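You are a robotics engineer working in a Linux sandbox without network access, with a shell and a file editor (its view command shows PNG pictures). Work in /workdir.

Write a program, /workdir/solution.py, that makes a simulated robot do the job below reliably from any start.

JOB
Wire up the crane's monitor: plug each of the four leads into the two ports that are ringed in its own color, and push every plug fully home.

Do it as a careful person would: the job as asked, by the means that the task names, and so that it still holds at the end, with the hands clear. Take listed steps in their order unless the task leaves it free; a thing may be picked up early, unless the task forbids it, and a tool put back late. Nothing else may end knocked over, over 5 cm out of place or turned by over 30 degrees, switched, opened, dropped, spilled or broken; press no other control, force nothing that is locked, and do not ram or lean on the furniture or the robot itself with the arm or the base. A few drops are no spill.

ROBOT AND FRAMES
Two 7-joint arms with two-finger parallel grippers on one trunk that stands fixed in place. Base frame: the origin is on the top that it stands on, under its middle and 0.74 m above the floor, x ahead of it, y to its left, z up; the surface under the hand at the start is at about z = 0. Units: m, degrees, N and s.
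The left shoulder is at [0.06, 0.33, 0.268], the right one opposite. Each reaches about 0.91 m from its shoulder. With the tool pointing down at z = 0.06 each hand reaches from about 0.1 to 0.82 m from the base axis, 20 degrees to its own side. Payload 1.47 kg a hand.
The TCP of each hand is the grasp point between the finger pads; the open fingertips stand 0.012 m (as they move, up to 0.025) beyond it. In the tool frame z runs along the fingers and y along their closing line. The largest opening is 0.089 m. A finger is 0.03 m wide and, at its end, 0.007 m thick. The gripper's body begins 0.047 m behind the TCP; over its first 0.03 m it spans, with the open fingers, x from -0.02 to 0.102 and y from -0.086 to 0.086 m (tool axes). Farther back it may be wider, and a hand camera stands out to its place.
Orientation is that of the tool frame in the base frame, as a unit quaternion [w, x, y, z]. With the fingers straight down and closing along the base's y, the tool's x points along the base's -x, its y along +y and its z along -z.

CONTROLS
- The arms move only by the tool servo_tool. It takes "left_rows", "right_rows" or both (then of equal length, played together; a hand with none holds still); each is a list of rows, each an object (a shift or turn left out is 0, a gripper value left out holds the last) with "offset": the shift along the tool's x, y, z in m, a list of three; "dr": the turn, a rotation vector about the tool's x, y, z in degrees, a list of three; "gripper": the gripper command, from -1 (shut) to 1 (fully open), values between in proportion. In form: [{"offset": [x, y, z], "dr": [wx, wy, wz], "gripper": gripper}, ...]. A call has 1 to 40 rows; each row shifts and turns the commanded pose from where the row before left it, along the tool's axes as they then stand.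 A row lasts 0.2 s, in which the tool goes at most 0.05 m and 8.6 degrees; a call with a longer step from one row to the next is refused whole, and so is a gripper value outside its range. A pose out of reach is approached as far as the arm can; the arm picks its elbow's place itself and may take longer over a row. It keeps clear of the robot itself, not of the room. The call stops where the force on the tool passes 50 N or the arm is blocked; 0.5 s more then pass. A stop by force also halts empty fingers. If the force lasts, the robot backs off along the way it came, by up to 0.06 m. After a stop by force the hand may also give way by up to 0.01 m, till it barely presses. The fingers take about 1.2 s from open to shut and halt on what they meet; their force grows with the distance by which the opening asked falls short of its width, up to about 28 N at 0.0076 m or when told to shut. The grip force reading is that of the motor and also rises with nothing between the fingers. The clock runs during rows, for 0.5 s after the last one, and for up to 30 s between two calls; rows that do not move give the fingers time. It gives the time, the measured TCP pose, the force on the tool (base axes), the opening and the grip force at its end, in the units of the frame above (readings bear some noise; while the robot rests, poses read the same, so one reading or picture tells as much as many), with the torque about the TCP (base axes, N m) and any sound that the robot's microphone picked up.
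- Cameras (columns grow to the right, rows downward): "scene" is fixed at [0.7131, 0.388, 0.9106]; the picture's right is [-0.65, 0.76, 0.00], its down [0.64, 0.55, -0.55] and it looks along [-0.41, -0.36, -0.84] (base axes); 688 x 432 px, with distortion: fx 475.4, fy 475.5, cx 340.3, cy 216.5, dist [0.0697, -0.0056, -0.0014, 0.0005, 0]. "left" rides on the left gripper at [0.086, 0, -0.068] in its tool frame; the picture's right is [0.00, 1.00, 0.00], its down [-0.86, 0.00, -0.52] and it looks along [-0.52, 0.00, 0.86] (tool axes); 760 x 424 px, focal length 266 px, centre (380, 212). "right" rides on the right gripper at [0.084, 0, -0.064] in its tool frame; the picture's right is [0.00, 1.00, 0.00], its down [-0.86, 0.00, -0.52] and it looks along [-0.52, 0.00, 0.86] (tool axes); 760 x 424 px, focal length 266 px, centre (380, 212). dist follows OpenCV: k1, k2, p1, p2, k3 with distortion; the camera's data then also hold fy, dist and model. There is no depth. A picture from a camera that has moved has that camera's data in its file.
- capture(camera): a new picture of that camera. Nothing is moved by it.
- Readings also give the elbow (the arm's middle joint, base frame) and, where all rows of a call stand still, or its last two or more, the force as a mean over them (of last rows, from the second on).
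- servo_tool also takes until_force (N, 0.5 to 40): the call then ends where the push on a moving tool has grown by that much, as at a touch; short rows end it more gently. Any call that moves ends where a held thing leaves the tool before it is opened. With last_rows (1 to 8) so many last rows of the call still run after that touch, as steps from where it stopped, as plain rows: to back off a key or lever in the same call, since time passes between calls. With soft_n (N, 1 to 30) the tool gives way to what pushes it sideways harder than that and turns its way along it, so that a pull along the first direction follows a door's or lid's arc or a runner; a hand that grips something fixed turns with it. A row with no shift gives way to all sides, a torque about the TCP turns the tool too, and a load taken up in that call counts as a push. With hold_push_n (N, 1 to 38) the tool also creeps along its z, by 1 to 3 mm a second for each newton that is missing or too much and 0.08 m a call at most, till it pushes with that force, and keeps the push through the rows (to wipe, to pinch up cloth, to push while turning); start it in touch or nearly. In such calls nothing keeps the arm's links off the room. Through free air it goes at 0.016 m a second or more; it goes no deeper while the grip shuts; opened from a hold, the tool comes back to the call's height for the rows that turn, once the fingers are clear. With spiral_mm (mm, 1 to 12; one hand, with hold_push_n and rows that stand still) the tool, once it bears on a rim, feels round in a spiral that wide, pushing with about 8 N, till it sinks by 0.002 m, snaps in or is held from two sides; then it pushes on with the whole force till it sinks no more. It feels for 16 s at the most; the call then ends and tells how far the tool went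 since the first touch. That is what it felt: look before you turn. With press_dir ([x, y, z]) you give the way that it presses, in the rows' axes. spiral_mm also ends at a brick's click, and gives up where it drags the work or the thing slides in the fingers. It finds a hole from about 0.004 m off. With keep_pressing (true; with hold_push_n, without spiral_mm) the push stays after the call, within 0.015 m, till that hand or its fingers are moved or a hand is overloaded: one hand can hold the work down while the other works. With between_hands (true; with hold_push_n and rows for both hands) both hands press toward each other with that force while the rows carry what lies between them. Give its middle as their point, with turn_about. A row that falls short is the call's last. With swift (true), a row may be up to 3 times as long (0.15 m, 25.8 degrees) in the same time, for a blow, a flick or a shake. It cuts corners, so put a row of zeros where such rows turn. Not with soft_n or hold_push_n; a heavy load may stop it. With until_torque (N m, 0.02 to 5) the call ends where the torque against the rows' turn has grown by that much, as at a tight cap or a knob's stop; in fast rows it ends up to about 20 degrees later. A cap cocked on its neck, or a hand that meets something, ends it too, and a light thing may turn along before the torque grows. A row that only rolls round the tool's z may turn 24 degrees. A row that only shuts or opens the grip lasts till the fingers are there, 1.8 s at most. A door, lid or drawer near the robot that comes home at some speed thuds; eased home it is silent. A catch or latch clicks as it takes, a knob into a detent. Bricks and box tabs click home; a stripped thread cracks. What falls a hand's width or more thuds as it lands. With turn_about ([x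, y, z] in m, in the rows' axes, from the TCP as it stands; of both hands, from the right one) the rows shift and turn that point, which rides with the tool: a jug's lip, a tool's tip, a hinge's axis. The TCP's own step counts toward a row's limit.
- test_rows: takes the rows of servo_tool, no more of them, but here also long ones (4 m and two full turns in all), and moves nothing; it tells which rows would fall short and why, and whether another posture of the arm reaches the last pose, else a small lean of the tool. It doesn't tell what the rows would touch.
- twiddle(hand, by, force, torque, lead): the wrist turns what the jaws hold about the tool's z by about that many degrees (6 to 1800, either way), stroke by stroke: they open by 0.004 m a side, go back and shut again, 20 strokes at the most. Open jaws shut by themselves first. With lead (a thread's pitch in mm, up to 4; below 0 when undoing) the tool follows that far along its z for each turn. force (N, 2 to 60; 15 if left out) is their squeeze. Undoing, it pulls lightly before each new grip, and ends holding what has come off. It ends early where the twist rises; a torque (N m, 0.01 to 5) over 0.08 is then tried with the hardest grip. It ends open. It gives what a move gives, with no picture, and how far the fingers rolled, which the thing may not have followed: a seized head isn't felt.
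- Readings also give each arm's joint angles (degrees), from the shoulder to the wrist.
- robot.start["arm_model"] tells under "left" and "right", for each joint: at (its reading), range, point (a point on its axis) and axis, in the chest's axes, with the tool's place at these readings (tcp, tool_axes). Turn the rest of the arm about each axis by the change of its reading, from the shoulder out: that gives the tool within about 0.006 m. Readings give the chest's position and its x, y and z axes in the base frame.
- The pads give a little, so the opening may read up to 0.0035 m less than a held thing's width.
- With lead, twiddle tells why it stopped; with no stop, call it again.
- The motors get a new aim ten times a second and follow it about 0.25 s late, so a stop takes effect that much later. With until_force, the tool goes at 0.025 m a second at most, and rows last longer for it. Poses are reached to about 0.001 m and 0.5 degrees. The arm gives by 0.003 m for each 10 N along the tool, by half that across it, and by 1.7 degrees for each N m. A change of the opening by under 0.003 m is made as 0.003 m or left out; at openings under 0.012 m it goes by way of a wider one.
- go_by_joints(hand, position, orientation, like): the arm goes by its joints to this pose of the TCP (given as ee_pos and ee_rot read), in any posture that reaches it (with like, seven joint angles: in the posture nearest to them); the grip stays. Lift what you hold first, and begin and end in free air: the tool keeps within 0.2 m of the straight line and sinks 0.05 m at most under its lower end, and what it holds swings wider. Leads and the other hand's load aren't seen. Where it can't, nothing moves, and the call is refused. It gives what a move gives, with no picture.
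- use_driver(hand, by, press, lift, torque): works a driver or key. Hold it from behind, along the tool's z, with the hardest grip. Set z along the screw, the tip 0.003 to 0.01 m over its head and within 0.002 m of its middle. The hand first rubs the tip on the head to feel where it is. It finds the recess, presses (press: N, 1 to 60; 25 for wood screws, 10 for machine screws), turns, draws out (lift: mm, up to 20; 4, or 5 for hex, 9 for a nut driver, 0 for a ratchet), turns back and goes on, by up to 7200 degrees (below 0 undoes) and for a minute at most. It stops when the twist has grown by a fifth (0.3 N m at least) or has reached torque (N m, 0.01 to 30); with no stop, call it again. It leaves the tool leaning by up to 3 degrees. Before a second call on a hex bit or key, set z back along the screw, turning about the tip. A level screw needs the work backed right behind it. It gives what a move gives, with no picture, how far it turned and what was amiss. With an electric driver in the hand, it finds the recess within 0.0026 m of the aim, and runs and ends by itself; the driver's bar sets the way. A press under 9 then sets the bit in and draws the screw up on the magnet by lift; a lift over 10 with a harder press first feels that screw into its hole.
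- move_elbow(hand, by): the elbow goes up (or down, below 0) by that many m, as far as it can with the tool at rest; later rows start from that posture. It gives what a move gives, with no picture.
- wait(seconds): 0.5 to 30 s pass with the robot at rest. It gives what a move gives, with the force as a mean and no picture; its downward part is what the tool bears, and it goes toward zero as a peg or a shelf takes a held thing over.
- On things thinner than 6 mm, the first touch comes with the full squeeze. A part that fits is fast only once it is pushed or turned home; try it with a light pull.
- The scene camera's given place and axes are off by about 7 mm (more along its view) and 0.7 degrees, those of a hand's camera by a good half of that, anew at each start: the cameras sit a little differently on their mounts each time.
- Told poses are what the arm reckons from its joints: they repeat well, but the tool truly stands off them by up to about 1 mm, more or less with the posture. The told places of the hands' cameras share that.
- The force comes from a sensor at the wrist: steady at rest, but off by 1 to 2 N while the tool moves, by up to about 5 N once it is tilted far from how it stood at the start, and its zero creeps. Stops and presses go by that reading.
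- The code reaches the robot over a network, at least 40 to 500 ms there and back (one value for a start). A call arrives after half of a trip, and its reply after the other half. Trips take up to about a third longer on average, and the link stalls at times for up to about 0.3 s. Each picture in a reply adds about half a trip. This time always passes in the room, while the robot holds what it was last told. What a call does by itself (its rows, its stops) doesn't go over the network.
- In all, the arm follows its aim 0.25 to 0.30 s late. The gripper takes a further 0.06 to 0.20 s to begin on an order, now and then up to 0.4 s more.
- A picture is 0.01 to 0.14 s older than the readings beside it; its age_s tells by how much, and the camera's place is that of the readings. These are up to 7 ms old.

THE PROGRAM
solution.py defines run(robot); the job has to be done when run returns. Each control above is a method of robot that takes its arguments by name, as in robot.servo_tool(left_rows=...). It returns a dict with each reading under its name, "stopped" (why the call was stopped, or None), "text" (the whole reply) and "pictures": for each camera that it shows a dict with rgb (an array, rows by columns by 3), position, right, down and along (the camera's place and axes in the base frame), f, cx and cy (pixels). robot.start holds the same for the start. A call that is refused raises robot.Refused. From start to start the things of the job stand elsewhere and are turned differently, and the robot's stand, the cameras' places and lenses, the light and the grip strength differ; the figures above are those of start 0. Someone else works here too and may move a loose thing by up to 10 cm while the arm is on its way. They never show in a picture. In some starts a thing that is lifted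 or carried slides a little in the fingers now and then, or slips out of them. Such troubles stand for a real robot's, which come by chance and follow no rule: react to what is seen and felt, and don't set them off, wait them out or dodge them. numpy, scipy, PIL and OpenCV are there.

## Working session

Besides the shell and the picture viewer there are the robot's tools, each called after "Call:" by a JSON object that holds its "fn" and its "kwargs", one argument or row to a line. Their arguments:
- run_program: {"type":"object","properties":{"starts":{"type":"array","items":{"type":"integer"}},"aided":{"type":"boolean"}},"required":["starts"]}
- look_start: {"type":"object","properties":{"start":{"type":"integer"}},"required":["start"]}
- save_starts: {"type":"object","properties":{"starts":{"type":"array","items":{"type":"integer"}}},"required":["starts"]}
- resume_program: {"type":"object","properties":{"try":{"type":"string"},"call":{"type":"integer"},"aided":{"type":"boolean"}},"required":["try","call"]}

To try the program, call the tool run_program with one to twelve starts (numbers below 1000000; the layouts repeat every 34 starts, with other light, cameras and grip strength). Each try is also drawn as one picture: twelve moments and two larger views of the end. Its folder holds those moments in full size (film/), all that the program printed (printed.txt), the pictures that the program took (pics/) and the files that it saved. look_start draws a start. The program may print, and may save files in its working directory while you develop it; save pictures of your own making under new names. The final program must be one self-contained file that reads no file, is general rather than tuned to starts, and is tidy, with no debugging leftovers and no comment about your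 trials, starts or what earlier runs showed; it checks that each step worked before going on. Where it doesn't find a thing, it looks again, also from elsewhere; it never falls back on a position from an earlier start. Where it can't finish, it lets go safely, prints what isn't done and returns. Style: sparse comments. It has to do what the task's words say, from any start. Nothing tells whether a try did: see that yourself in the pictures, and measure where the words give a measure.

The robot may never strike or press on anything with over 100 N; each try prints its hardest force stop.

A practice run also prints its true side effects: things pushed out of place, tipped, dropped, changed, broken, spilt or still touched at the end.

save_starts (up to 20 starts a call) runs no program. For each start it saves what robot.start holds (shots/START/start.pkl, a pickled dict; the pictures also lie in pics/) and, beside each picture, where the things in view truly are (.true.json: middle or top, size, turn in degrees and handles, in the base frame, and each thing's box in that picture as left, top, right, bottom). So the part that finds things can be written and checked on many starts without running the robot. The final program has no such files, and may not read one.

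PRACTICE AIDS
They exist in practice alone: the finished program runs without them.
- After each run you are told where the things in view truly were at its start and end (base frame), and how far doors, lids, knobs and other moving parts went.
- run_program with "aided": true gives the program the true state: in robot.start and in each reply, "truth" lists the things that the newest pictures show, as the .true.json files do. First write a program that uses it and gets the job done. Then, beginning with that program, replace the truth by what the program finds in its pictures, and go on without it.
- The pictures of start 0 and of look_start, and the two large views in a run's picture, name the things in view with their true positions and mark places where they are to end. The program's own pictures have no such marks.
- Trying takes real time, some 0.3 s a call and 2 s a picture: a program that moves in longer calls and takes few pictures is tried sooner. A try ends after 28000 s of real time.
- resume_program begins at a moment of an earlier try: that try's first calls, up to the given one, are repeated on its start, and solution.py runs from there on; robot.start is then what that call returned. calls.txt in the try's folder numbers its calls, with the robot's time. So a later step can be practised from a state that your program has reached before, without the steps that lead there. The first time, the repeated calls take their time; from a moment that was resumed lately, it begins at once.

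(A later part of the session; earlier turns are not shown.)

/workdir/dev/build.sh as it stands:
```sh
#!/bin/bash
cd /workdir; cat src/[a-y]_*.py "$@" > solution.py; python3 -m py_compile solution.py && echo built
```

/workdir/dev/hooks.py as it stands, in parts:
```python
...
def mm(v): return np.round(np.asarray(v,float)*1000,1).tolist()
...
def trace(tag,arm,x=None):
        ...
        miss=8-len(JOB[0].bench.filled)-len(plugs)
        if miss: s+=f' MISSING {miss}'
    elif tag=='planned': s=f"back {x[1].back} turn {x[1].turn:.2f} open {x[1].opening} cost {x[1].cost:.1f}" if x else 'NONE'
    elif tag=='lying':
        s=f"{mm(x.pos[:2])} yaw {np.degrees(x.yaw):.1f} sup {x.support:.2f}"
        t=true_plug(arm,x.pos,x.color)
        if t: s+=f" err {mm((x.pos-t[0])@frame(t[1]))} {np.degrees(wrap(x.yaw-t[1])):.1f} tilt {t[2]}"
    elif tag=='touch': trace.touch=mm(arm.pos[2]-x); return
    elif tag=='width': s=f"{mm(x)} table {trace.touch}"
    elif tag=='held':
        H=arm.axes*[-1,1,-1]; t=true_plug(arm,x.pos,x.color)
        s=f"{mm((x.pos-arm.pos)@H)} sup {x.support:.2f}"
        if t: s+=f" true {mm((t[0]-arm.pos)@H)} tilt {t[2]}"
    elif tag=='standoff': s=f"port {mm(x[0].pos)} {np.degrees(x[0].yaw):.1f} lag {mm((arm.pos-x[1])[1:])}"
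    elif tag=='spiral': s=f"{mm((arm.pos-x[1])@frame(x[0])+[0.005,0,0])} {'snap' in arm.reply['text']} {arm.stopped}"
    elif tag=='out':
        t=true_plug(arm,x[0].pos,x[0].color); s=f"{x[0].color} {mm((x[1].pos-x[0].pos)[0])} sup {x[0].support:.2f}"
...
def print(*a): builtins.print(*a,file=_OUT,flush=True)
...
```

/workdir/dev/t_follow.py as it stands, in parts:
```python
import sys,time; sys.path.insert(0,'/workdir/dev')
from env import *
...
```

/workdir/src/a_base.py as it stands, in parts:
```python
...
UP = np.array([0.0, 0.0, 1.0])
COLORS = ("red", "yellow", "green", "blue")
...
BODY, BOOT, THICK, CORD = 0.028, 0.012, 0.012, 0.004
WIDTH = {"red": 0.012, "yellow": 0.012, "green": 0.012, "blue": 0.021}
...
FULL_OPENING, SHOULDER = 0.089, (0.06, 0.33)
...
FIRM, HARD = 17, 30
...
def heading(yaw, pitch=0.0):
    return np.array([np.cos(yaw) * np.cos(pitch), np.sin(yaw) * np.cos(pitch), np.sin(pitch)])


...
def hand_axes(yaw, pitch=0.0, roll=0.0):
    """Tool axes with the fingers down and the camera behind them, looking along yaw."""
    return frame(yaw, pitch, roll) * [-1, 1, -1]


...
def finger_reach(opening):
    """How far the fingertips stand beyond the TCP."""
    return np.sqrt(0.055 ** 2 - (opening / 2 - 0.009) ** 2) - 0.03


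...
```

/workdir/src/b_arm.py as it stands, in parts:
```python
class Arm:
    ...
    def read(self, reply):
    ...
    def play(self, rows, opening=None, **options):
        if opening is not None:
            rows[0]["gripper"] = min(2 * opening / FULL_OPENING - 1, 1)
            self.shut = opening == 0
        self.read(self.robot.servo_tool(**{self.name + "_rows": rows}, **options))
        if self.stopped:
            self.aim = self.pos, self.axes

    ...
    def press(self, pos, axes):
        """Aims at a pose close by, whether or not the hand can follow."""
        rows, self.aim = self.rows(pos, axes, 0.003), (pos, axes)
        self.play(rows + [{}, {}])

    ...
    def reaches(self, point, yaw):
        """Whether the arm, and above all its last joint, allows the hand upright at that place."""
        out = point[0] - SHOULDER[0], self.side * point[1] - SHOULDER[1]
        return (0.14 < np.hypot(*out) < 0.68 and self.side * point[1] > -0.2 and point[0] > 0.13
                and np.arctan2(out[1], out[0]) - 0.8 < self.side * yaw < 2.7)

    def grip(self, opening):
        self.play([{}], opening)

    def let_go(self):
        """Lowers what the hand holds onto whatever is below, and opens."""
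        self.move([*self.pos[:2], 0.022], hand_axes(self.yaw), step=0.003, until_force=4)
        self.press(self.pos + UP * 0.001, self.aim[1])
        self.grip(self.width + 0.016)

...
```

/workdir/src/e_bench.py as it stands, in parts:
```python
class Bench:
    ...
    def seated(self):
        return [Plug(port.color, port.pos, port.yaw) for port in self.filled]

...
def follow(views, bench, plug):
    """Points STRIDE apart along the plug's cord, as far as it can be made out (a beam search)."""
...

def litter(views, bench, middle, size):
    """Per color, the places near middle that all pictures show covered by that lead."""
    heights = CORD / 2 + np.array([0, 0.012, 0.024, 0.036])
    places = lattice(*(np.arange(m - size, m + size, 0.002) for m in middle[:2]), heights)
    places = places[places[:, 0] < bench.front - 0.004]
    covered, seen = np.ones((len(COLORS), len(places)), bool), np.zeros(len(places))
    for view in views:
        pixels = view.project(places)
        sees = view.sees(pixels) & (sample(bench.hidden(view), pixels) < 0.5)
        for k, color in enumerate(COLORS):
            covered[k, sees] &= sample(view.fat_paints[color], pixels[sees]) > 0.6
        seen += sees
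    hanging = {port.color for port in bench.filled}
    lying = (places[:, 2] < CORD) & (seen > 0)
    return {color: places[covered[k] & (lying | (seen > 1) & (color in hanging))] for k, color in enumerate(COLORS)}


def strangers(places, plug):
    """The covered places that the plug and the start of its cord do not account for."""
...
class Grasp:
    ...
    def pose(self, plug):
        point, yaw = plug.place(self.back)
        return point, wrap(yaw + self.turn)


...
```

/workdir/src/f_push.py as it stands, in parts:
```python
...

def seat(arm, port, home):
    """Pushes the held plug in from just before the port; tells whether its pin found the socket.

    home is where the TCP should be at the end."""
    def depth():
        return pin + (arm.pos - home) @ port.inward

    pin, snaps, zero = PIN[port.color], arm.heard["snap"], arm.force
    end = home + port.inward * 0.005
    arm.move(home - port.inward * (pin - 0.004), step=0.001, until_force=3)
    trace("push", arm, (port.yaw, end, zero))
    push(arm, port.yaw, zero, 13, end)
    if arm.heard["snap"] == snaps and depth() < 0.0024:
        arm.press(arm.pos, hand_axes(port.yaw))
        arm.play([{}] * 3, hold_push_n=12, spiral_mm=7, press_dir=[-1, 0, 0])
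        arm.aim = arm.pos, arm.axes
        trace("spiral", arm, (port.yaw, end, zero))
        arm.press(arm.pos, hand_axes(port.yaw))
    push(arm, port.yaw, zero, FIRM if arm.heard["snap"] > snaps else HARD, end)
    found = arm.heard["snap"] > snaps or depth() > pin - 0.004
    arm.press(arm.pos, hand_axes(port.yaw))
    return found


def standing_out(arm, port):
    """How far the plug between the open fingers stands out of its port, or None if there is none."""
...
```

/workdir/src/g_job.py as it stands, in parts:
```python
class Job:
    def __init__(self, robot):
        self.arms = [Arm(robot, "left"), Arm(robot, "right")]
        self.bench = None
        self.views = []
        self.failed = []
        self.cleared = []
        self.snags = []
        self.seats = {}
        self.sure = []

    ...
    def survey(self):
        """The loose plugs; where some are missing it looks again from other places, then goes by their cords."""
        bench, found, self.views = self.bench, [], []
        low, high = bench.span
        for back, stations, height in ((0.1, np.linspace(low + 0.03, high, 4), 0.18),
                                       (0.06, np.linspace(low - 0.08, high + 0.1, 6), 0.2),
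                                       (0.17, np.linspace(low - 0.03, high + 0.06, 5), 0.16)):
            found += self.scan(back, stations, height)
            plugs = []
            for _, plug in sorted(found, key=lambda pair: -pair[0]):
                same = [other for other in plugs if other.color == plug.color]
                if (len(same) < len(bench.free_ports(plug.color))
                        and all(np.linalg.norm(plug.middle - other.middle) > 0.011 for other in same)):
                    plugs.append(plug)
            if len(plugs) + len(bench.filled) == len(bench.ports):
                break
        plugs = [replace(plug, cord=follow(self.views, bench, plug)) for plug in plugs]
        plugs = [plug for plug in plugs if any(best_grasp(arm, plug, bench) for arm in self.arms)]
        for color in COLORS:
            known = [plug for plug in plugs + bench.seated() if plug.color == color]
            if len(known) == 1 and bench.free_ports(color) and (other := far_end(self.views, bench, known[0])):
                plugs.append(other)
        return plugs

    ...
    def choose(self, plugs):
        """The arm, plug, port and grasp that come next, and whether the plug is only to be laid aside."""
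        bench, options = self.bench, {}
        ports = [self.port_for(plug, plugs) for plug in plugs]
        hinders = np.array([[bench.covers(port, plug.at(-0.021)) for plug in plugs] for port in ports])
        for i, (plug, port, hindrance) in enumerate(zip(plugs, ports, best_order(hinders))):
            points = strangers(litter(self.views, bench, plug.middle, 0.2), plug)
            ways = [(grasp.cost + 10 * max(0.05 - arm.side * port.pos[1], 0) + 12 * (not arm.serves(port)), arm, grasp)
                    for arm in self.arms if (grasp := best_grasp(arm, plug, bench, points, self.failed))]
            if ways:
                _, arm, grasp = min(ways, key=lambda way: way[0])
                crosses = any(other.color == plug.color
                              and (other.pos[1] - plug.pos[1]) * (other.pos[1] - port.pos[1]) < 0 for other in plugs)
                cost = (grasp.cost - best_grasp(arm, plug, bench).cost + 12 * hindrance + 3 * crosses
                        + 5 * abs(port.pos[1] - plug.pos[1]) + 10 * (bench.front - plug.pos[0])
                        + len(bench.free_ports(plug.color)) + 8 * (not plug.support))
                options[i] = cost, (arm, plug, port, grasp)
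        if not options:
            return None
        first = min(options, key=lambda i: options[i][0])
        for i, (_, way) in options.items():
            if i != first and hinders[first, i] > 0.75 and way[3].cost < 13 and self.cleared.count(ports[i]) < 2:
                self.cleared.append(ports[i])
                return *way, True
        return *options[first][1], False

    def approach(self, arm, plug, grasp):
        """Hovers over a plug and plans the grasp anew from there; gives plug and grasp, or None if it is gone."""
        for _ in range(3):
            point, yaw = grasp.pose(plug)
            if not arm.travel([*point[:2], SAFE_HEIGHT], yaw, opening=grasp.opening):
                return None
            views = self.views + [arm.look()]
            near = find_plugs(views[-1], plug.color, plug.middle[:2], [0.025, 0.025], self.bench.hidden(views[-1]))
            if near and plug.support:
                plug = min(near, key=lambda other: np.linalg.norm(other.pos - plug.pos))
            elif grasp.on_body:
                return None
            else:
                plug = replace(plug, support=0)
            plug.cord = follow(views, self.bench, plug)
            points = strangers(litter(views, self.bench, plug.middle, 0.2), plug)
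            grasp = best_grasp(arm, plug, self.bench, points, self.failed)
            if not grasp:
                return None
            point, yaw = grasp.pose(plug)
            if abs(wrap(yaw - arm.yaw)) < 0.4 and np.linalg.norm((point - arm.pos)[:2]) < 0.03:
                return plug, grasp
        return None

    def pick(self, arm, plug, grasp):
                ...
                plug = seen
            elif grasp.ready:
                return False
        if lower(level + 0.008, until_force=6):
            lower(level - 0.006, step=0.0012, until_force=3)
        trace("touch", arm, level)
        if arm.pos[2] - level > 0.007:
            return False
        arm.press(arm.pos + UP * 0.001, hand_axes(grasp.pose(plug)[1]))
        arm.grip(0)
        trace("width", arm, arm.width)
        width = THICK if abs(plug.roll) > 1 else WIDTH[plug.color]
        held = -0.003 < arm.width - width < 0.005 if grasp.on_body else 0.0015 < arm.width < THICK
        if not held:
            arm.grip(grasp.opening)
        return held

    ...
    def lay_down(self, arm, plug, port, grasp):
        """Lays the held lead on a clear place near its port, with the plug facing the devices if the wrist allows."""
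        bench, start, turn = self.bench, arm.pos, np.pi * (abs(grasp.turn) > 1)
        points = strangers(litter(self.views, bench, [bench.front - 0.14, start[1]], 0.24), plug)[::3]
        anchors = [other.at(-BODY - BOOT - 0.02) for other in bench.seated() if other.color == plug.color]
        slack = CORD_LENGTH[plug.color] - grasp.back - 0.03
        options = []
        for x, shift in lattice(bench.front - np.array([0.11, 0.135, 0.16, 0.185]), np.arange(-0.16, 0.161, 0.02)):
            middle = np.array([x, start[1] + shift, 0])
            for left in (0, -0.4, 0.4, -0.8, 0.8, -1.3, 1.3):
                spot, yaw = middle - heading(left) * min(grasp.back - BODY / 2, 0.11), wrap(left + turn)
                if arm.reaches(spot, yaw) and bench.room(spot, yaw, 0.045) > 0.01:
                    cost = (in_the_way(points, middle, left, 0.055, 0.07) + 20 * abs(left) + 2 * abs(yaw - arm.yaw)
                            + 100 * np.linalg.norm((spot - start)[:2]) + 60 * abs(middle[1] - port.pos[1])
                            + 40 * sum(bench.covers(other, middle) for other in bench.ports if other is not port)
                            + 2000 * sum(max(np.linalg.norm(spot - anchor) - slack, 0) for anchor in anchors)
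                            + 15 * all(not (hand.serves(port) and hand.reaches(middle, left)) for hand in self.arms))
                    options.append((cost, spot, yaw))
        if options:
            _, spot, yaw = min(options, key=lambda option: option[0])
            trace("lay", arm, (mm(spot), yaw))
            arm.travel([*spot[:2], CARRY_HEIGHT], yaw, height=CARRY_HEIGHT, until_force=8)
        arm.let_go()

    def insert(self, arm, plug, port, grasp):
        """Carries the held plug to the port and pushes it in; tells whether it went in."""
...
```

```bash
cd /workdir; cut -c1-230 runs/008_start1/printed.txt | grep -n -i -B5 -A3 "stop\|limit" | head -60; ls runs/008_start1
```

```text
1-[29/26] choice r(0.42,0.27,-0) r(0.42,0.04,-1) y(0.43,0.53,-2) g(0.44,-0.24,11) g(0.43,-0.16,12) y(0.42,0.45,-3) b(0.37,-0.10,-10) b(0.38,-0.01,-11)
2-   -> left red [415.1, 42.6] port 0.085 back 0.019 turn 0.00 open 0.032 cost 0.0
3-[31/28] lying [416.0, 42.5, 4.1] yaw -0.8 pitch 0.5 sup 1.00 err [-0.0, -0.2, -1.9] 0.2 tilt 90
4:[33/28] touch table 0.3 stop True
5-[35/29] gripped w 0.0122 offset [20.1, -0.0, -21.4] true offset [20.1, -0.0, -19.5] tilt 90 at [416.0, 43.7, 6.0]
6-[38/30] standoff w 0.0122 port [449.9, 85.0, 43.4] -0.0 lag [-23.1, 0.3, -0.2] true offset [20.3, 0.7, -19.6] tilt 90 at [427.0, 86.0, 45.0]
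7:[39/30] first [-8.6, -0.5, -0.3] F [-2.8, -1.7, 0.9] stop False []
8:[40/30] push [0.4, -0.5, -0.4] F [-20.9, 3.9, 9.5] stop False ['heard: snap']
9-[42/31] released true [450.0, 85.0, 45.0] 0.0 tilt 90
10-[49/35] choice r(0.42,0.27,0) y(0.43,0.53,-2) g(0.44,-0.24,13) g(0.43,-0.16,12) y(0.42,0.45,-2) b(0.37,-0.10,-9) b(0.38,-0.01,-13)
11-   -> left yellow [429.3, 529.0] port 0.380 back 0.019 turn 0.00 open 0.032 cost 0.0
12-[51/37] lying [430.5, 529.1, 3.1] yaw -3.5 pitch 0.1 sup 0.97 err [0.6, 0.2, -2.9] 0.5 tilt 90
13:[53/37] touch table 0.3 stop True
14-[55/38] gripped w 0.0122 offset [18.6, 0.0, -22.8] true offset [18.0, 0.2, -19.9] tilt 90 at [430.0, 529.2, 6.0]
15-[58/39] standoff w 0.0122 port [449.6, 379.7, 43.9] -0.7 lag [-23.1, -0.7, -0.6] true offset [18.1, 0.7, -20.1] tilt 90 at [426.0, 379.7, 46.0]
16:[59/39] first [-7.5, -0.3, -1.6] F [-2.7, 1.1, -1.5] stop False []
17:[60/39] push [1.9, -0.5, -1.8] F [-1.5, 0.1, 0.0] stop True ['heard: snap']
18-[62/40] released true [450.0, 380.0, 45.0] 0.0 tilt 90
19-[69/44] choice r(0.42,0.27,0) g(0.44,-0.24,11) g(0.43,-0.16,12) y(0.41,0.45,48) b(0.37,-0.10,-10) b(0.38,-0.01,-9)
20-   -> left blue [382.0, -10.4] port 0.205 back 0.019 turn 0.00 open 0.041 cost 0.0
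21-[71/46] lying [381.3, -8.4, 4.3] yaw -10.6 pitch 0.6 sup 1.00 err [-1.0, 0.1, -1.7] -0.6 tilt 90
22:[73/46] touch table 0.5 stop True
23-[75/47] gripped w 0.0208 offset [19.7, 0.0, -21.0] true offset [20.7, -0.3, -19.3] tilt 90 at [382.2, -9.0, 6.0]
24-[78/48] standoff w 0.0208 port [449.7, 204.9, 43.7] -0.1 lag [-21.0, 1.2, 0.2] true offset [20.6, 0.1, -18.9] tilt 90 at [429.5, 206.0, 46.0]
25:[79/48] first [-7.7, 0.1, -0.3] F [-5.4, -0.4, 1.1] stop False []
26:[80/48] push [0.4, -0.6, -1.3] F [-25.5, 1.1, 12.2] stop False ['heard: snap']
27-[82/49] released true [450.5, 205.0, 45.0] 0.0 tilt 90
28-[88/53] choice r(0.42,0.27,0) g(0.43,-0.16,12) g(0.44,-0.24,10) y(0.41,0.45,48) b(0.36,-0.07,-63)
29-   -> left blue [357.9, -69.7] port 0.025 back 0.019 turn 0.00 open 0.041 cost 0.1
30-[90/55] lying [358.4, -71.7, 2.0] yaw -63.5 pitch 0.2 sup 0.92 err [1.0, -0.1, -4.0] -0.5 tilt 90
31:[92/55] touch table 0.1 stop True
32-[94/56] gripped w 0.0208 offset [19.1, -0.0, -23.3] true offset [17.7, 0.7, -19.3] tilt 90 at [358.8, -69.9, 6.0]
33-[97/57] standoff w 0.0211 port [450.0, 24.8, 43.4] -0.1 lag [-21.6, 0.0, 0.3] true offset [18.2, 0.1, -19.0] tilt 90 at [427.5, 25.0, 48.0]
34:[98/57] first [-7.6, -0.2, -1.7] F [-0.1, 0.2, -1.3] stop True []
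35:[99/57] push [1.3, -0.8, -1.5] F [-18.7, 3.7, 2.1] stop False ['heard: snap']
36-[101/58] released true [449.5, 25.0, 46.0] 0.0 tilt 88
37-[107/62] choice r(0.42,0.27,0) g(0.44,-0.24,11) g(0.43,-0.16,10) y(0.41,0.45,47)
38-   -> right green [427.5, -159.9] port -0.035 back 0.019 turn 0.00 open 0.032 cost 0.0
39-[116/67] choice r(0.42,0.27,0) g(0.44,-0.24,12) g(0.43,-0.16,13) y(0.41,0.45,48)
40-   -> right green [427.5, -159.6] port -0.035 back 0.019 turn 0.00 open 0.032 cost 0.0
41-[119/69] lying [426.5, -159.8, 7.1] yaw 10.8 pitch 0.3 sup 0.99 err [-0.7, -2.5, 1.1] -1.2 tilt 90
42:[121/69] touch table 0.3 stop True
43-[123/70] gripped w 0.0122 offset [19.3, -0.0, -18.5] true offset [19.7, 0.1, -19.5] tilt 90 at [426.8, -159.5, 6.0]
44-[126/71] standoff w 0.0122 port [450.6, -37.3, 44.9] -0.1 lag [-25.2, -0.4, -1.3] true offset [20.0, 1.0, -19.0] tilt 90 at [426.0, -37.0, 43.0]
45:[127/71] first [-14.9, -0.3, -1.7] F [-1.0, 0.1, -0.1] stop True []
46:[128/71] push [-13.4, 0.5, -3.8] F [-0.8, -0.1, 0.0] stop True []
47:[129/71] push [-12.7, 1.1, -4.1] F [-1.9, 0.0, -0.8] stop True []
48:[130/71] push [-12.3, 0.9, -3.6] F [-3.0, -0.2, 0.3] stop True []
49-[134/72] released true [378.8, -28.5, 6.0] 25.0 tilt 90
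50-[140/76] choice r(0.42,0.27,-0) g(0.43,-0.22,-20) y(0.41,0.45,48) g(0.38,-0.03,24)
51-   -> right green [377.1, -28.6] port -0.035 back 0.019 turn 0.00 open 0.032 cost 0.0
52-[143/78] lying [379.1, -30.5, 6.4] yaw 24.7 pitch 0.4 sup 1.00 err [-0.6, -2.0, 0.4] -0.3 tilt 90
53:[145/78] touch table 0.1 stop True
54-[147/79] gripped w 0.0122 offset [18.8, -0.0, -19.2] true offset [19.4, -0.4, -19.6] tilt 90 at [379.8, -30.5, 6.0]
55-[150/80] standoff w 0.0122 port [450.6, -37.3, 44.9] -0.1 lag [-26.5, -0.3, -0.4] true offset [18.7, 0.7, -19.7] tilt 90 at [424.0, -37.0, 44.0]
56:[151/80] first [-12.1, 1.7, 0.5] F [-3.4, 2.5, 0.2] stop False []
57:[152/80] push [0.1, 1.8, -0.1] F [-25.0, -2.2, 9.8] stop False ['heard: snap']
58-[154/81] released true [450.0, -35.0, 45.0] 0.0 tilt 91
59-[159/85] choice r(0.42,0.27,-0) g(0.43,-0.22,-29) y(0.41,0.45,48)
60-   -> right green [429.3, -219.9] port -0.175 back 0.019 turn 0.35 open 0.042 cost 2.1
calls.txt
film
film.png
log.pkl
pics
printed.txt
solution.py
```

```bash
cd /workdir; cp solution.py /tmp/sol_keep.py; cat > solution.py <<'E'
def run(robot):
    print(robot.start["right_ee_pos"], robot.start["right_gripper_width"], robot.start["right_contact_force"])
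    r=robot.servo_tool(right_rows=[{"gripper":-1}])
    print(r["text"])
E
```

```text
(no output)
```

Call:
{"fn": "resume_program", "kwargs": {
  "try": "013_start12",
  "call": 398
}}

```text
start 12: the program ran to its end; ended at 679 s after 1 calls; force stops 1, the hardest at 86 N; side effects: none; picture: runs/014_start12/film.png
truly, at the start (base frame, m): yellow lead middle [0.297, 0.347, 0.003]; yellow plug middle [0.405, 0.382, 0.006], turned -92.0 degrees; yellow plug middle [0.402, 0.303, 0.006], turned -92.0 degrees; red lead middle [0.221, 0.12, 0.003]; red plug middle [0.376, 0.185, 0.006], turned -111.0 degrees; red plug middle [0.295, -0.031, 0.007], turned -111.0 degrees; blue lead middle [0.275, -0.058, 0.003]; blue plug middle [0.393, -0.069, 0.006], turned -117.0 degrees; blue plug middle [0.352, -0.149, 0.006], turned -117.0 degrees; green lead middle [0.285, -0.277, 0.003]; green plug middle [0.382, -0.214, 0.006], turned -77.0 degrees; green plug middle [0.4, -0.292, 0.006], turned -77.0 degrees
truly, at the end (base frame, m): yellow lead middle [0.333, 0.216, 0.022]; yellow plug middle [0.435, 0.28, 0.045], turned -90.0 degrees; yellow plug middle [0.435, 0.165, 0.045], turned -90.0 degrees; red lead middle [0.292, 0.202, 0.012]; red plug middle [0.435, 0.35, 0.045], turned -90.0 degrees; red plug middle [0.299, -0.034, 0.007], turned -163.0 degrees; blue lead middle [0.333, 0.016, 0.023]; blue plug middle [0.434, 0.105, 0.045], turned -90.0 degrees; blue plug middle [0.434, -0.075, 0.045], turned -90.0 degrees; green lead middle [0.334, -0.206, 0.023]; green plug middle [0.437, -0.135, 0.045], turned -90.0 degrees; green plug middle [0.437, -0.275, 0.045], turned -90.0 degrees
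[0.293, -0.0154, 0.0261] 0.0325 [0.1, -0.1, 0.2]
time: 678.8
left_ee_pos: [0.2997, 0.4184, 0.2799]
left_ee_rot: [-0.001, -0.002, 1.0, -0.001]
left_contact_force: [0.0, 0.7, 0.4]
left_mean force: [0.12, 0.6, 0.53]
left_torque: [-0.1, 0.0, -0.01]
left_gripper_width: 0.0887
left_grasp_force: 0.1
left_joint angles: [36.6, -60.9, -35.9, 143.1, -30.7, 92.1, -163.8]
left_elbow: [-0.1112, 0.4951, 0.448]
right_ee_pos: [0.2898, -0.0138, 0.032]
right_ee_rot: [-0.001, 0.531, 0.848, -0.001]
right_contact_force: [0.0, 0.0, 0.1]
right_mean force: [-0.67, -0.68, 2.31]
right_torque: [0.0, -0.03, -0.01]
right_gripper_width: 0.0188
right_grasp_force: 0.1
right_joint angles: [59.5, 8.1, -5.3, 145.4, 1.8, 26.7, -63.3]
right_elbow: [0.1109, -0.252, 0.5512]
right joints allow a turn about the tool's z of: [280.0, -120.0]
chest position: [0.0, -0.0001, 0.268]
chest axes: [[1.0, 0.0, 0.0], [0.0, 1.0, 0.0], [0.0, 0.0, 1.0]]
stops so far: 1, the hardest at 86 N
stopped in row 1 (right hand): the force on the tool passed its limit at 86 N (the readings are from after the stop); the commanded pose is now the measured one
```

```bash
cd /workdir; cat > solution.py <<'E'
def run(robot):
    for w in (0.029,0.0255,0.022,0.0185,0.015,0.012,0):
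        r=robot.servo_tool(right_rows=[{"gripper":2*w/0.089-1}])
        print(w,r["right_gripper_width"],r["right_grasp_force"],r["right_contact_force"],r["right_ee_pos"],r["time"],r["stopped"])
E
```

```text
(no output)
```

Call:
{"fn": "resume_program", "kwargs": {
  "try": "013_start12",
  "call": 398
}}

```text
start 12: the program ran to its end; ended at 687 s after 7 calls; force stops 1, the hardest at 69 N; side effects: mon blue lead is still touched; picture: runs/015_start12/film.png
truly, at the start (base frame, m): yellow lead middle [0.297, 0.347, 0.003]; yellow plug middle [0.405, 0.382, 0.006], turned -92.0 degrees; yellow plug middle [0.402, 0.303, 0.006], turned -92.0 degrees; red lead middle [0.221, 0.12, 0.003]; red plug middle [0.376, 0.185, 0.006], turned -111.0 degrees; red plug middle [0.295, -0.031, 0.007], turned -111.0 degrees; blue lead middle [0.275, -0.058, 0.003]; blue plug middle [0.393, -0.069, 0.006], turned -117.0 degrees; blue plug middle [0.352, -0.149, 0.006], turned -117.0 degrees; green lead middle [0.285, -0.277, 0.003]; green plug middle [0.382, -0.214, 0.006], turned -77.0 degrees; green plug middle [0.4, -0.292, 0.006], turned -77.0 degrees
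truly, at the end (base frame, m): yellow lead middle [0.333, 0.216, 0.023]; yellow plug middle [0.435, 0.28, 0.045], turned -90.0 degrees; yellow plug middle [0.435, 0.165, 0.045], turned -90.0 degrees; red lead middle [0.298, 0.207, 0.011]; red plug middle [0.435, 0.35, 0.045], turned -90.0 degrees; red plug middle [0.361, 0.008, 0.007], turned -128.0 degrees; blue lead middle [0.335, 0.012, 0.022]; blue plug middle [0.434, 0.105, 0.045], turned -90.0 degrees; blue plug middle [0.434, -0.075, 0.045], turned -90.0 degrees; green lead middle [0.334, -0.206, 0.023]; green plug middle [0.437, -0.135, 0.045], turned -90.0 degrees; green plug middle [0.437, -0.275, 0.045], turned -90.0 degrees
0.029 0.0296 0.2 [0.1, 0.0, 0.1] [0.293, -0.0154, 0.026] 678.2 None
0.0255 0.0255 0.1 [0.1, 0.0, 0.2] [0.293, -0.0154, 0.026] 679.6 None
0.022 0.0215 0.0 [0.1, -0.3, 0.2] [0.293, -0.0154, 0.0259] 681.0 None
0.0185 0.0183 0.2 [-0.2, 0.0, 0.3] [0.293, -0.0154, 0.0259] 682.4 None
0.015 0.0157 1.1 [0.1, -0.1, 0.3] [0.2929, -0.0154, 0.0259] 683.9 None
0.012 0.0139 7.1 [-0.9, -0.5, 2.7] [0.2928, -0.0154, 0.0268] 685.2 None
0 0.0096 0.0 [-1.6, 1.8, 4.1] [0.2922, -0.0167, 0.0287] 687.0 stopped in row 1 (right hand): the force on the tool passed its limit at 69 N (the readings are from after the stop); the commanded pose is now the measured one
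```

```bash
cd /workdir; cat > solution.py <<'E'
import numpy as np
def run(robot):
    r=robot.servo_tool(right_rows=[{"gripper":2*w/0.089-1} for w in np.arange(0.012,0.0325-0.003,0.004)[::-1]])
    print(r["right_gripper_width"],r["right_grasp_force"],r["right_contact_force"],r["right_ee_pos"],r["time"],r["stopped"])
    r=robot.servo_tool(right_rows=[{"gripper":2*0.032/0.089-1}])
    print(r["right_gripper_width"],r["right_grasp_force"],r["right_contact_force"],r["right_ee_pos"],r["time"],r["stopped"])
E
```

```text
(no output)
```

Call:
{"fn": "resume_program", "kwargs": {
  "try": "013_start12",
  "call": 398
}}

```text
start 12: the program ran to its end; ended at 680 s after 2 calls; force stops 0; side effects: none; picture: runs/016_start12/film.png
truly, at the start (base frame, m): yellow lead middle [0.297, 0.347, 0.003]; yellow plug middle [0.405, 0.382, 0.006], turned -92.0 degrees; yellow plug middle [0.402, 0.303, 0.006], turned -92.0 degrees; red lead middle [0.221, 0.12, 0.003]; red plug middle [0.376, 0.185, 0.006], turned -111.0 degrees; red plug middle [0.295, -0.031, 0.007], turned -111.0 degrees; blue lead middle [0.275, -0.058, 0.003]; blue plug middle [0.393, -0.069, 0.006], turned -117.0 degrees; blue plug middle [0.352, -0.149, 0.006], turned -117.0 degrees; green lead middle [0.285, -0.277, 0.003]; green plug middle [0.382, -0.214, 0.006], turned -77.0 degrees; green plug middle [0.4, -0.292, 0.006], turned -77.0 degrees
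truly, at the end (base frame, m): yellow lead middle [0.333, 0.216, 0.023]; yellow plug middle [0.435, 0.28, 0.045], turned -90.0 degrees; yellow plug middle [0.435, 0.165, 0.045], turned -90.0 degrees; red lead middle [0.285, 0.206, 0.01]; red plug middle [0.435, 0.35, 0.045], turned -90.0 degrees; red plug middle [0.298, -0.021, 0.006], turned -154.0 degrees; blue lead middle [0.333, 0.016, 0.022]; blue plug middle [0.434, 0.105, 0.045], turned -90.0 degrees; blue plug middle [0.434, -0.075, 0.045], turned -90.0 degrees; green lead middle [0.334, -0.206, 0.023]; green plug middle [0.437, -0.135, 0.045], turned -90.0 degrees; green plug middle [0.437, -0.275, 0.045], turned -90.0 degrees
0.0145 5.9 [-0.9, -0.5, 2.5] [0.2927, -0.0154, 0.0265] 678.7 None
0.0325 0.1 [0.1, -0.2, 0.3] [0.2929, -0.0165, 0.0257] 679.9 None
```

```bash
cd /workdir; cat > dev/ed.py <<'E'
def sub(p,pairs):
    p='/workdir/'+p; s=open(p).read()
    for a,b in pairs:
        assert s.count(a)==1,(p,a,s.count(a))
        s=s.replace(a,b)
    open(p,'w').write(s)
E
python3 - <<'E'
import sys; sys.path.insert(0,'/workdir/dev')
from ed import sub
sub('src/b_arm.py',[
('''    def let_go(self):''','''    def take(self, width):
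        """Closes gently down to that width, and squeezes only if nothing wider is in the way."""
        openings = np.arange(width, self.width, 0.004)[::-1]
        self.play([{"gripper": 2 * opening / FULL_OPENING - 1} for opening in openings] + [{}])
        trace("gentle", self, width)
        if not self.stopped and self.width < width + 0.0015:
            self.grip(0)

    def let_go(self):'''),
('0.14 < np.hypot(*out) < 0.68','0.19 < np.hypot(*out) < 0.68'),
])
sub('src/e_bench.py',[
('''def litter(views, bench, middle, size):
    """Per color, the places near middle that all pictures show covered by that lead."""''','''def litter(views, bench, leads, middle, size):
    """Per color, the places near middle that all pictures show covered by that lead, and its followed cord."""'''),
('''    return {color: places[covered[k] & (lying | (seen > 1) & (color in hanging))] for k, color in enumerate(COLORS)}
''','''    found = {color: places[covered[k] & (lying | (seen > 1) & (color in hanging))] for k, color in enumerate(COLORS)}
    for color, cord in leads.items():
        found[color] = np.vstack([found[color], *np.linspace(cord[:-1], cord[1:], 7, endpoint=False)])
    return found
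'''),
])
sub('src/f_push.py',[
('''def seat(arm''','''def ease(arm, yaw):
    """Lets the push down to a few newtons, so that the hand does not draw the plug back."""
    arm.press(arm.pos + heading(yaw) * 0.001, hand_axes(yaw))


def seat(arm'''),
('''depth() > pin - 0.004
    arm.press(arm.pos, hand_axes(port.yaw))
''','''depth() > pin - 0.004
    ease(arm, port.yaw)
'''),
('''                arm.press(arm.pos, hand_axes(port.yaw))
        arm.grip(opening)
        out = standing_out(arm, port)
        if pushed and limit == HARD and (out is None or out < 0.003) or out is not None and out < 0.0018:
''','''                ease(arm, port.yaw)
        arm.grip(opening)
        out = standing_out(arm, port)
        if pushed and (limit == HARD if out is None else out < 0.003):
'''),
])
sub('src/g_job.py',[
('''        self.failed = []
''','''        self.leads = {}
        self.failed = []
'''),
('''        plugs = [plug for plug in plugs if any(best_grasp''','''        traced = plugs + [replace(plug, cord=follow(self.views, bench, plug)) for plug in bench.seated()]
        self.leads = {plug.color: plug.cord for plug in sorted(traced, key=lambda plug: len(plug.cord))}
        plugs = [plug for plug in plugs if any(best_grasp'''),
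('litter(self.views, bench, plug.middle, 0.2)','litter(self.views, bench, self.leads, plug.middle, 0.2)'),
('litter(views, self.bench, plug.middle, 0.2)','litter(views, self.bench, self.leads, plug.middle, 0.2)'),
('''        points = strangers(litter(self.views, bench, [bench.front - 0.14, start[1]], 0.24), plug)[::3]
''','''        points = strangers(litter(self.views, bench, self.leads, [bench.front - 0.14, start[1]], 0.24), plug)[::3]
'''),
('''        arm.press(arm.pos + UP * 0.001, hand_axes(grasp.pose(plug)[1]))
        arm.grip(0)
        trace("width", arm, arm.width)
        width = THICK if abs(plug.roll) > 1 else WIDTH[plug.color]
        held = -0.003 < arm.width - width < 0.005 if grasp.on_body else 0.0015 < arm.width < THICK
''','''        width = WIDTH[plug.color] if grasp.on_body and abs(plug.roll) < 1 else THICK
        rise = 0.0006 + finger_reach(width) - finger_reach(grasp.opening)
        arm.press(arm.pos + UP * max(rise, 0.001), hand_axes(grasp.pose(plug)[1]))
        arm.take(width)
        trace("width", arm, arm.width)
        held = arm.holding and (arm.width > width - 0.003 if grasp.on_body else arm.width < 2 * CORD)
'''),
])
sub('dev/hooks.py',[
('''    elif tag=='width': s=f"{mm(x)} table {trace.touch}"''','''    elif tag=='gentle': trace.gentle=f"{mm(arm.width-x)} {arm.reply[arm.name+'_grasp_force']}N"; return
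    elif tag=='width':
        s=f"{mm(x)} table {trace.touch} gentle {trace.gentle}"
        if not arm.holding: tag='NOTHELD\''''),
])
E
cat > dev/sum.sh <<'E'
#!/bin/bash
# short account of the unusual events of a run
for d in /workdir/runs/$1_*; do echo "== $(basename $d)"; grep -v "lying\|standoff\|\] width\|\] held\|   push\|planned back 0.02[0-9]* turn [-0-9.]* open [0-9.]* cost [0-7]\.\|\] out [a-z]* -\?[012]\.[0-9] sup\|\] choice $\|spiral.*it sank" $d/trace.txt | sed -E 's/\] choice [^?]* ->/] ->/; s/stopped in row . ....?.? hand.: the force on the tool changed by as much as was asked; the commanded pose now l?i?//; s/np.float64//' | grep -v '\] -> [lr] [a-z]* [-0-9.]* port [-0-9.]*$' | cut -c1-${2:-150}; done
E
dev/build.sh dev/hooks.py
```

```text
built
```

Call:
{"fn": "run_program", "kwargs": {
  "starts": [12,16,17,18,19,0,2,5],
  "aided": true
}}

```text
start 12: the program ran to its end; ended at 888 s after 528 calls; force stops 0; side effects: none; picture: runs/017_start12/film.png
truly, at the start (base frame, m): yellow lead middle [0.297, 0.347, 0.003]; yellow plug middle [0.405, 0.382, 0.006], turned -92.0 degrees; yellow plug middle [0.402, 0.303, 0.006], turned -92.0 degrees; red lead middle [0.221, 0.12, 0.003]; red plug middle [0.376, 0.185, 0.006], turned -111.0 degrees; red plug middle [0.295, -0.031, 0.007], turned -111.0 degrees; blue lead middle [0.275, -0.058, 0.003]; blue plug middle [0.393, -0.069, 0.006], turned -117.0 degrees; blue plug middle [0.352, -0.149, 0.006], turned -117.0 degrees; green lead middle [0.285, -0.277, 0.003]; green plug middle [0.382, -0.214, 0.006], turned -77.0 degrees; green plug middle [0.4, -0.292, 0.006], turned -77.0 degrees
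truly, at the end (base frame, m): yellow lead middle [0.333, 0.217, 0.023]; yellow plug middle [0.435, 0.28, 0.045], turned -91.0 degrees; yellow plug middle [0.435, 0.165, 0.045], turned -90.0 degrees; red lead middle [0.344, 0.167, 0.023]; red plug middle [0.435, 0.35, 0.045], turned -91.0 degrees; red plug middle [0.435, -0.015, 0.045], turned -90.0 degrees; blue lead middle [0.333, 0.015, 0.022]; blue plug middle [0.434, 0.105, 0.045], turned -90.0 degrees; blue plug middle [0.434, -0.075, 0.045], turned -90.0 degrees; green lead middle [0.334, -0.206, 0.023]; green plug middle [0.437, -0.135, 0.045], turned -90.0 degrees; green plug middle [0.437, -0.275, 0.045], turned -90.0 degrees
FILLED 8 sure 8 failed 2 calls 414 pics 116

start 16: the program ran to its end; ended at 881 s after 521 calls; force stops 0; side effects: none; picture: runs/017_start16/film.png
truly, at the start (base frame, m): yellow lead middle [0.285, 0.395, 0.003]; yellow plug middle [0.398, 0.38, 0.006], turned -118.0 degrees; yellow plug middle [0.361, 0.31, 0.006], turned -118.0 degrees; red lead middle [0.198, 0.131, 0.002]; red plug middle [0.362, 0.166, 0.006], turned -121.0 degrees; red plug middle [0.242, -0.031, 0.006], turned -121.0 degrees; blue lead middle [0.259, -0.103, 0.003]; blue plug middle [0.377, -0.085, 0.006], turned -103.0 degrees; blue plug middle [0.356, -0.172, 0.006], turned -103.0 degrees; green lead middle [0.279, -0.293, 0.003]; green plug middle [0.37, -0.22, 0.006], turned -71.0 degrees; green plug middle [0.396, -0.295, 0.006], turned -71.0 degrees
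truly, at the end (base frame, m): yellow lead middle [0.332, 0.218, 0.023]; yellow plug middle [0.435, 0.28, 0.045], turned -91.0 degrees; yellow plug middle [0.435, 0.165, 0.045], turned -91.0 degrees; red lead middle [0.346, 0.167, 0.017]; red plug middle [0.435, 0.35, 0.045], turned -90.0 degrees; red plug middle [0.435, -0.015, 0.045], turned -90.0 degrees; blue lead middle [0.333, 0.015, 0.022]; blue plug middle [0.435, 0.105, 0.045], turned -90.0 degrees; blue plug middle [0.434, -0.075, 0.045], turned -90.0 degrees; green lead middle [0.334, -0.205, 0.023]; green plug middle [0.437, -0.135, 0.045], turned -90.0 degrees; green plug middle [0.437, -0.275, 0.045], turned -90.0 degrees
FILLED 8 sure 8 failed 2 calls 407 pics 116

start 17: the program ran to its end; ended at 916 s after 523 calls; force stops 0; side effects: none; picture: runs/017_start17/film.png
truly, at the start (base frame, m): yellow lead middle [0.218, 0.251, 0.003]; yellow plug middle [0.329, 0.278, 0.006], turned -97.0 degrees; yellow plug middle [0.319, 0.199, 0.006], turned -97.0 degrees; red lead middle [0.137, 0.01, 0.003]; red plug middle [0.272, 0.109, 0.006], turned -97.0 degrees; red plug middle [0.242, -0.122, 0.006], turned -97.0 degrees; blue lead middle [0.28, -0.148, 0.003]; blue plug middle [0.389, -0.099, 0.006], turned -88.0 degrees; blue plug middle [0.392, -0.189, 0.006], turned -88.0 degrees; green lead middle [0.324, -0.364, 0.003]; green plug middle [0.404, -0.281, 0.006], turned -64.0 degrees; green plug middle [0.439, -0.353, 0.006], turned -64.0 degrees
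truly, at the end (base frame, m): yellow lead middle [0.332, 0.222, 0.022]; yellow plug middle [0.435, 0.28, 0.045], turned -91.0 degrees; yellow plug middle [0.435, 0.165, 0.045], turned -90.0 degrees; red lead middle [0.341, 0.167, 0.028]; red plug middle [0.435, 0.35, 0.044], turned -90.0 degrees; red plug middle [0.435, -0.015, 0.046], turned -90.0 degrees; blue lead middle [0.333, 0.014, 0.022]; blue plug middle [0.435, 0.105, 0.045], turned -90.0 degrees; blue plug middle [0.434, -0.075, 0.045], turned -90.0 degrees; green lead middle [0.334, -0.204, 0.023]; green plug middle [0.437, -0.135, 0.045], turned -90.0 degrees; green plug middle [0.437, -0.275, 0.045], turned -90.0 degrees
FILLED 8 sure 8 failed 2 calls 411 pics 114

start 18: the program ran to its end; ended at 929 s after 534 calls; force stops 0; side effects: none; picture: runs/017_start18/film.png
truly, at the start (base frame, m): yellow lead middle [0.219, 0.391, 0.003]; yellow plug middle [0.332, 0.405, 0.006], turned -104.0 degrees; yellow plug middle [0.313, 0.327, 0.006], turned -104.0 degrees; red lead middle [0.25, 0.16, 0.002]; red plug middle [0.384, 0.26, 0.006], turned -96.0 degrees; red plug middle [0.358, 0.032, 0.006], turned -96.0 degrees; blue lead middle [0.241, -0.116, 0.003]; blue plug middle [0.339, -0.048, 0.006], turned -78.0 degrees; blue plug middle [0.359, -0.136, 0.006], turned -78.0 degrees; green lead middle [0.307, -0.295, 0.003]; green plug middle [0.396, -0.22, 0.006], turned -70.0 degrees; green plug middle [0.423, -0.296, 0.006], turned -70.0 degrees
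truly, at the end (base frame, m): yellow lead middle [0.332, 0.273, 0.021]; yellow plug middle [0.435, 0.33, 0.044], turned -92.0 degrees; yellow plug middle [0.435, 0.215, 0.045], turned -91.0 degrees; red lead middle [0.344, 0.217, 0.021]; red plug middle [0.435, 0.4, 0.045], turned -91.0 degrees; red plug middle [0.435, 0.035, 0.045], turned -90.0 degrees; blue lead middle [0.333, 0.065, 0.022]; blue plug middle [0.434, -0.025, 0.045], turned -90.0 degrees; green lead middle [0.334, -0.154, 0.023]; green plug middle [0.437, -0.085, 0.045], turned -90.0 degrees; green plug middle [0.437, -0.225, 0.045], turned -89.0 degrees
FILLED 8 sure 8 failed 2 calls 420 pics 116

start 19: the program ran to its end; ended at 1239 s after 585 calls; force stops 0; side effects: none; picture: runs/017_start19/film.png
truly, at the start (base frame, m): yellow lead middle [0.315, 0.371, 0.003]; yellow plug middle [0.423, 0.406, 0.006], turned -93.0 degrees; yellow plug middle [0.42, 0.326, 0.006], turned -93.0 degrees; red lead middle [0.185, 0.094, 0.002]; red plug middle [0.323, 0.188, 0.006], turned -99.0 degrees; red plug middle [0.287, -0.039, 0.006], turned -99.0 degrees; blue lead middle [0.286, -0.109, 0.003]; blue plug middle [0.386, -0.044, 0.006], turned -79.0 degrees; blue plug middle [0.402, -0.133, 0.006], turned -79.0 degrees; green lead middle [0.185, -0.208, 0.003]; green plug middle [0.274, -0.134, 0.007], turned -69.0 degrees; green plug middle [0.3, -0.208, 0.006], turned -70.0 degrees
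truly, at the end (base frame, m): yellow lead middle [0.334, 0.218, 0.022]; yellow plug middle [0.435, 0.28, 0.045], turned -91.0 degrees; yellow plug middle [0.435, 0.165, 0.045], turned -90.0 degrees; red lead middle [0.341, 0.168, 0.026]; red plug middle [0.435, 0.35, 0.044], turned -91.0 degrees; red plug middle [0.435, -0.015, 0.045], turned -90.0 degrees; blue lead middle [0.333, 0.015, 0.023]; blue plug middle [0.435, 0.105, 0.045], turned -90.0 degrees; blue plug middle [0.434, -0.075, 0.045], turned -90.0 degrees; green lead middle [0.334, -0.207, 0.023]; green plug middle [0.437, -0.135, 0.045], turned -90.0 degrees; green plug middle [0.437, -0.275, 0.045], turned -90.0 degrees
FILLED 8 sure 8 failed 4 calls 461 pics 126

start 0: the program ran to its end; ended at 734 s after 461 calls; force stops 0; side effects: none; picture: runs/017_start0/film.png
truly, at the start (base frame, m): yellow lead middle [0.276, 0.354, 0.003]; yellow plug middle [0.383, 0.391, 0.006], turned -92.0 degrees; yellow plug middle [0.381, 0.311, 0.006], turned -92.0 degrees; red lead middle [0.23, 0.12, 0.002]; red plug middle [0.376, 0.203, 0.006], turned -103.0 degrees; red plug middle [0.322, -0.021, 0.006], turned -103.0 degrees; blue lead middle [0.27, -0.099, 0.003]; blue plug middle [0.384, -0.064, 0.006], turned -95.0 degrees; blue plug middle [0.376, -0.154, 0.006], turned -95.0 degrees; green lead middle [0.264, -0.286, 0.003]; green plug middle [0.357, -0.217, 0.006], turned -74.0 degrees; green plug middle [0.38, -0.293, 0.006], turned -74.0 degrees
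truly, at the end (base frame, m): yellow lead middle [0.332, 0.222, 0.023]; yellow plug middle [0.435, 0.28, 0.045], turned -90.0 degrees; yellow plug middle [0.435, 0.165, 0.045], turned -90.0 degrees; red lead middle [0.344, 0.166, 0.022]; red plug middle [0.435, 0.35, 0.045], turned -90.0 degrees; red plug middle [0.435, -0.015, 0.045], turned -90.0 degrees; blue lead middle [0.333, 0.015, 0.022]; blue plug middle [0.435, 0.105, 0.045], turned -90.0 degrees; blue plug middle [0.434, -0.075, 0.045], turned -90.0 degrees; green lead middle [0.334, -0.207, 0.023]; green plug middle [0.437, -0.135, 0.045], turned -90.0 degrees; green plug middle [0.437, -0.275, 0.045], turned -90.0 degrees
FILLED 8 sure 8 failed 0 calls 360 pics 103

start 2: the program ran to its end; ended at 835 s after 507 calls; force stops 0; side effects: none; picture: runs/017_start2/film.png
truly, at the start (base frame, m): yellow lead middle [0.224, 0.413, 0.003]; yellow plug middle [0.334, 0.385, 0.006], turned -125.0 degrees; yellow plug middle [0.289, 0.32, 0.006], turned -125.0 degrees; red lead middle [0.244, 0.137, 0.002]; red plug middle [0.394, 0.21, 0.006], turned -107.0 degrees; red plug middle [0.325, -0.01, 0.006], turned -108.0 degrees; blue lead middle [0.266, -0.192, 0.003]; blue plug middle [0.339, -0.098, 0.006], turned -60.0 degrees; blue plug middle [0.384, -0.177, 0.006], turned -60.0 degrees; green lead middle [0.314, -0.382, 0.003]; green plug middle [0.393, -0.297, 0.006], turned -63.0 degrees; green plug middle [0.429, -0.368, 0.006], turned -63.0 degrees
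truly, at the end (base frame, m): yellow lead middle [0.332, 0.222, 0.023]; yellow plug middle [0.435, 0.28, 0.045], turned -90.0 degrees; yellow plug middle [0.435, 0.165, 0.045], turned -90.0 degrees; red lead middle [0.347, 0.166, 0.017]; red plug middle [0.435, 0.35, 0.045], turned -90.0 degrees; red plug middle [0.435, -0.015, 0.045], turned -90.0 degrees; blue lead middle [0.333, 0.015, 0.022]; blue plug middle [0.435, 0.105, 0.045], turned -90.0 degrees; blue plug middle [0.434, -0.075, 0.045], turned -90.0 degrees; green lead middle [0.334, -0.204, 0.023]; green plug middle [0.437, -0.135, 0.045], turned -90.0 degrees; green plug middle [0.437, -0.275, 0.045], turned -90.0 degrees
FILLED 8 sure 8 failed 1 calls 394 pics 115

start 5: the program ran to its end; ended at 971 s after 553 calls; force stops 0; side effects: none; picture: runs/017_start5/film.png
truly, at the start (base frame, m): yellow lead middle [0.215, 0.249, 0.003]; yellow plug middle [0.286, 0.338, 0.006], turned -59.0 degrees; yellow plug middle [0.327, 0.27, 0.006], turned -59.0 degrees; red lead middle [0.193, 0.029, 0.002]; red plug middle [0.266, 0.174, 0.006], turned -66.0 degrees; red plug middle [0.354, -0.034, 0.006], turned -76.0 degrees; blue lead middle [0.294, -0.142, 0.003]; blue plug middle [0.415, -0.143, 0.006], turned -105.0 degrees; blue plug middle [0.377, -0.224, 0.006], turned -114.0 degrees; green lead middle [0.319, -0.428, 0.003]; green plug middle [0.394, -0.339, 0.006], turned -61.0 degrees; green plug middle [0.433, -0.409, 0.006], turned -61.0 degrees
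truly, at the end (base frame, m): yellow lead middle [0.333, 0.169, 0.024]; yellow plug middle [0.435, 0.23, 0.045], turned -90.0 degrees; yellow plug middle [0.435, 0.115, 0.045], turned -90.0 degrees; red lead middle [0.347, 0.116, 0.016]; red plug middle [0.435, 0.3, 0.044], turned -90.0 degrees; red plug middle [0.435, -0.065, 0.045], turned -90.0 degrees; blue lead middle [0.333, -0.034, 0.022]; blue plug middle [0.435, 0.055, 0.045], turned -90.0 degrees; blue plug middle [0.434, -0.125, 0.045], turned -90.0 degrees; green lead middle [0.334, -0.254, 0.023]; green plug middle [0.437, -0.185, 0.045], turned -90.0 degrees; green plug middle [0.437, -0.325, 0.045], turned -90.0 degrees
FILLED 8 sure 8 failed 3 calls 433 pics 122
```

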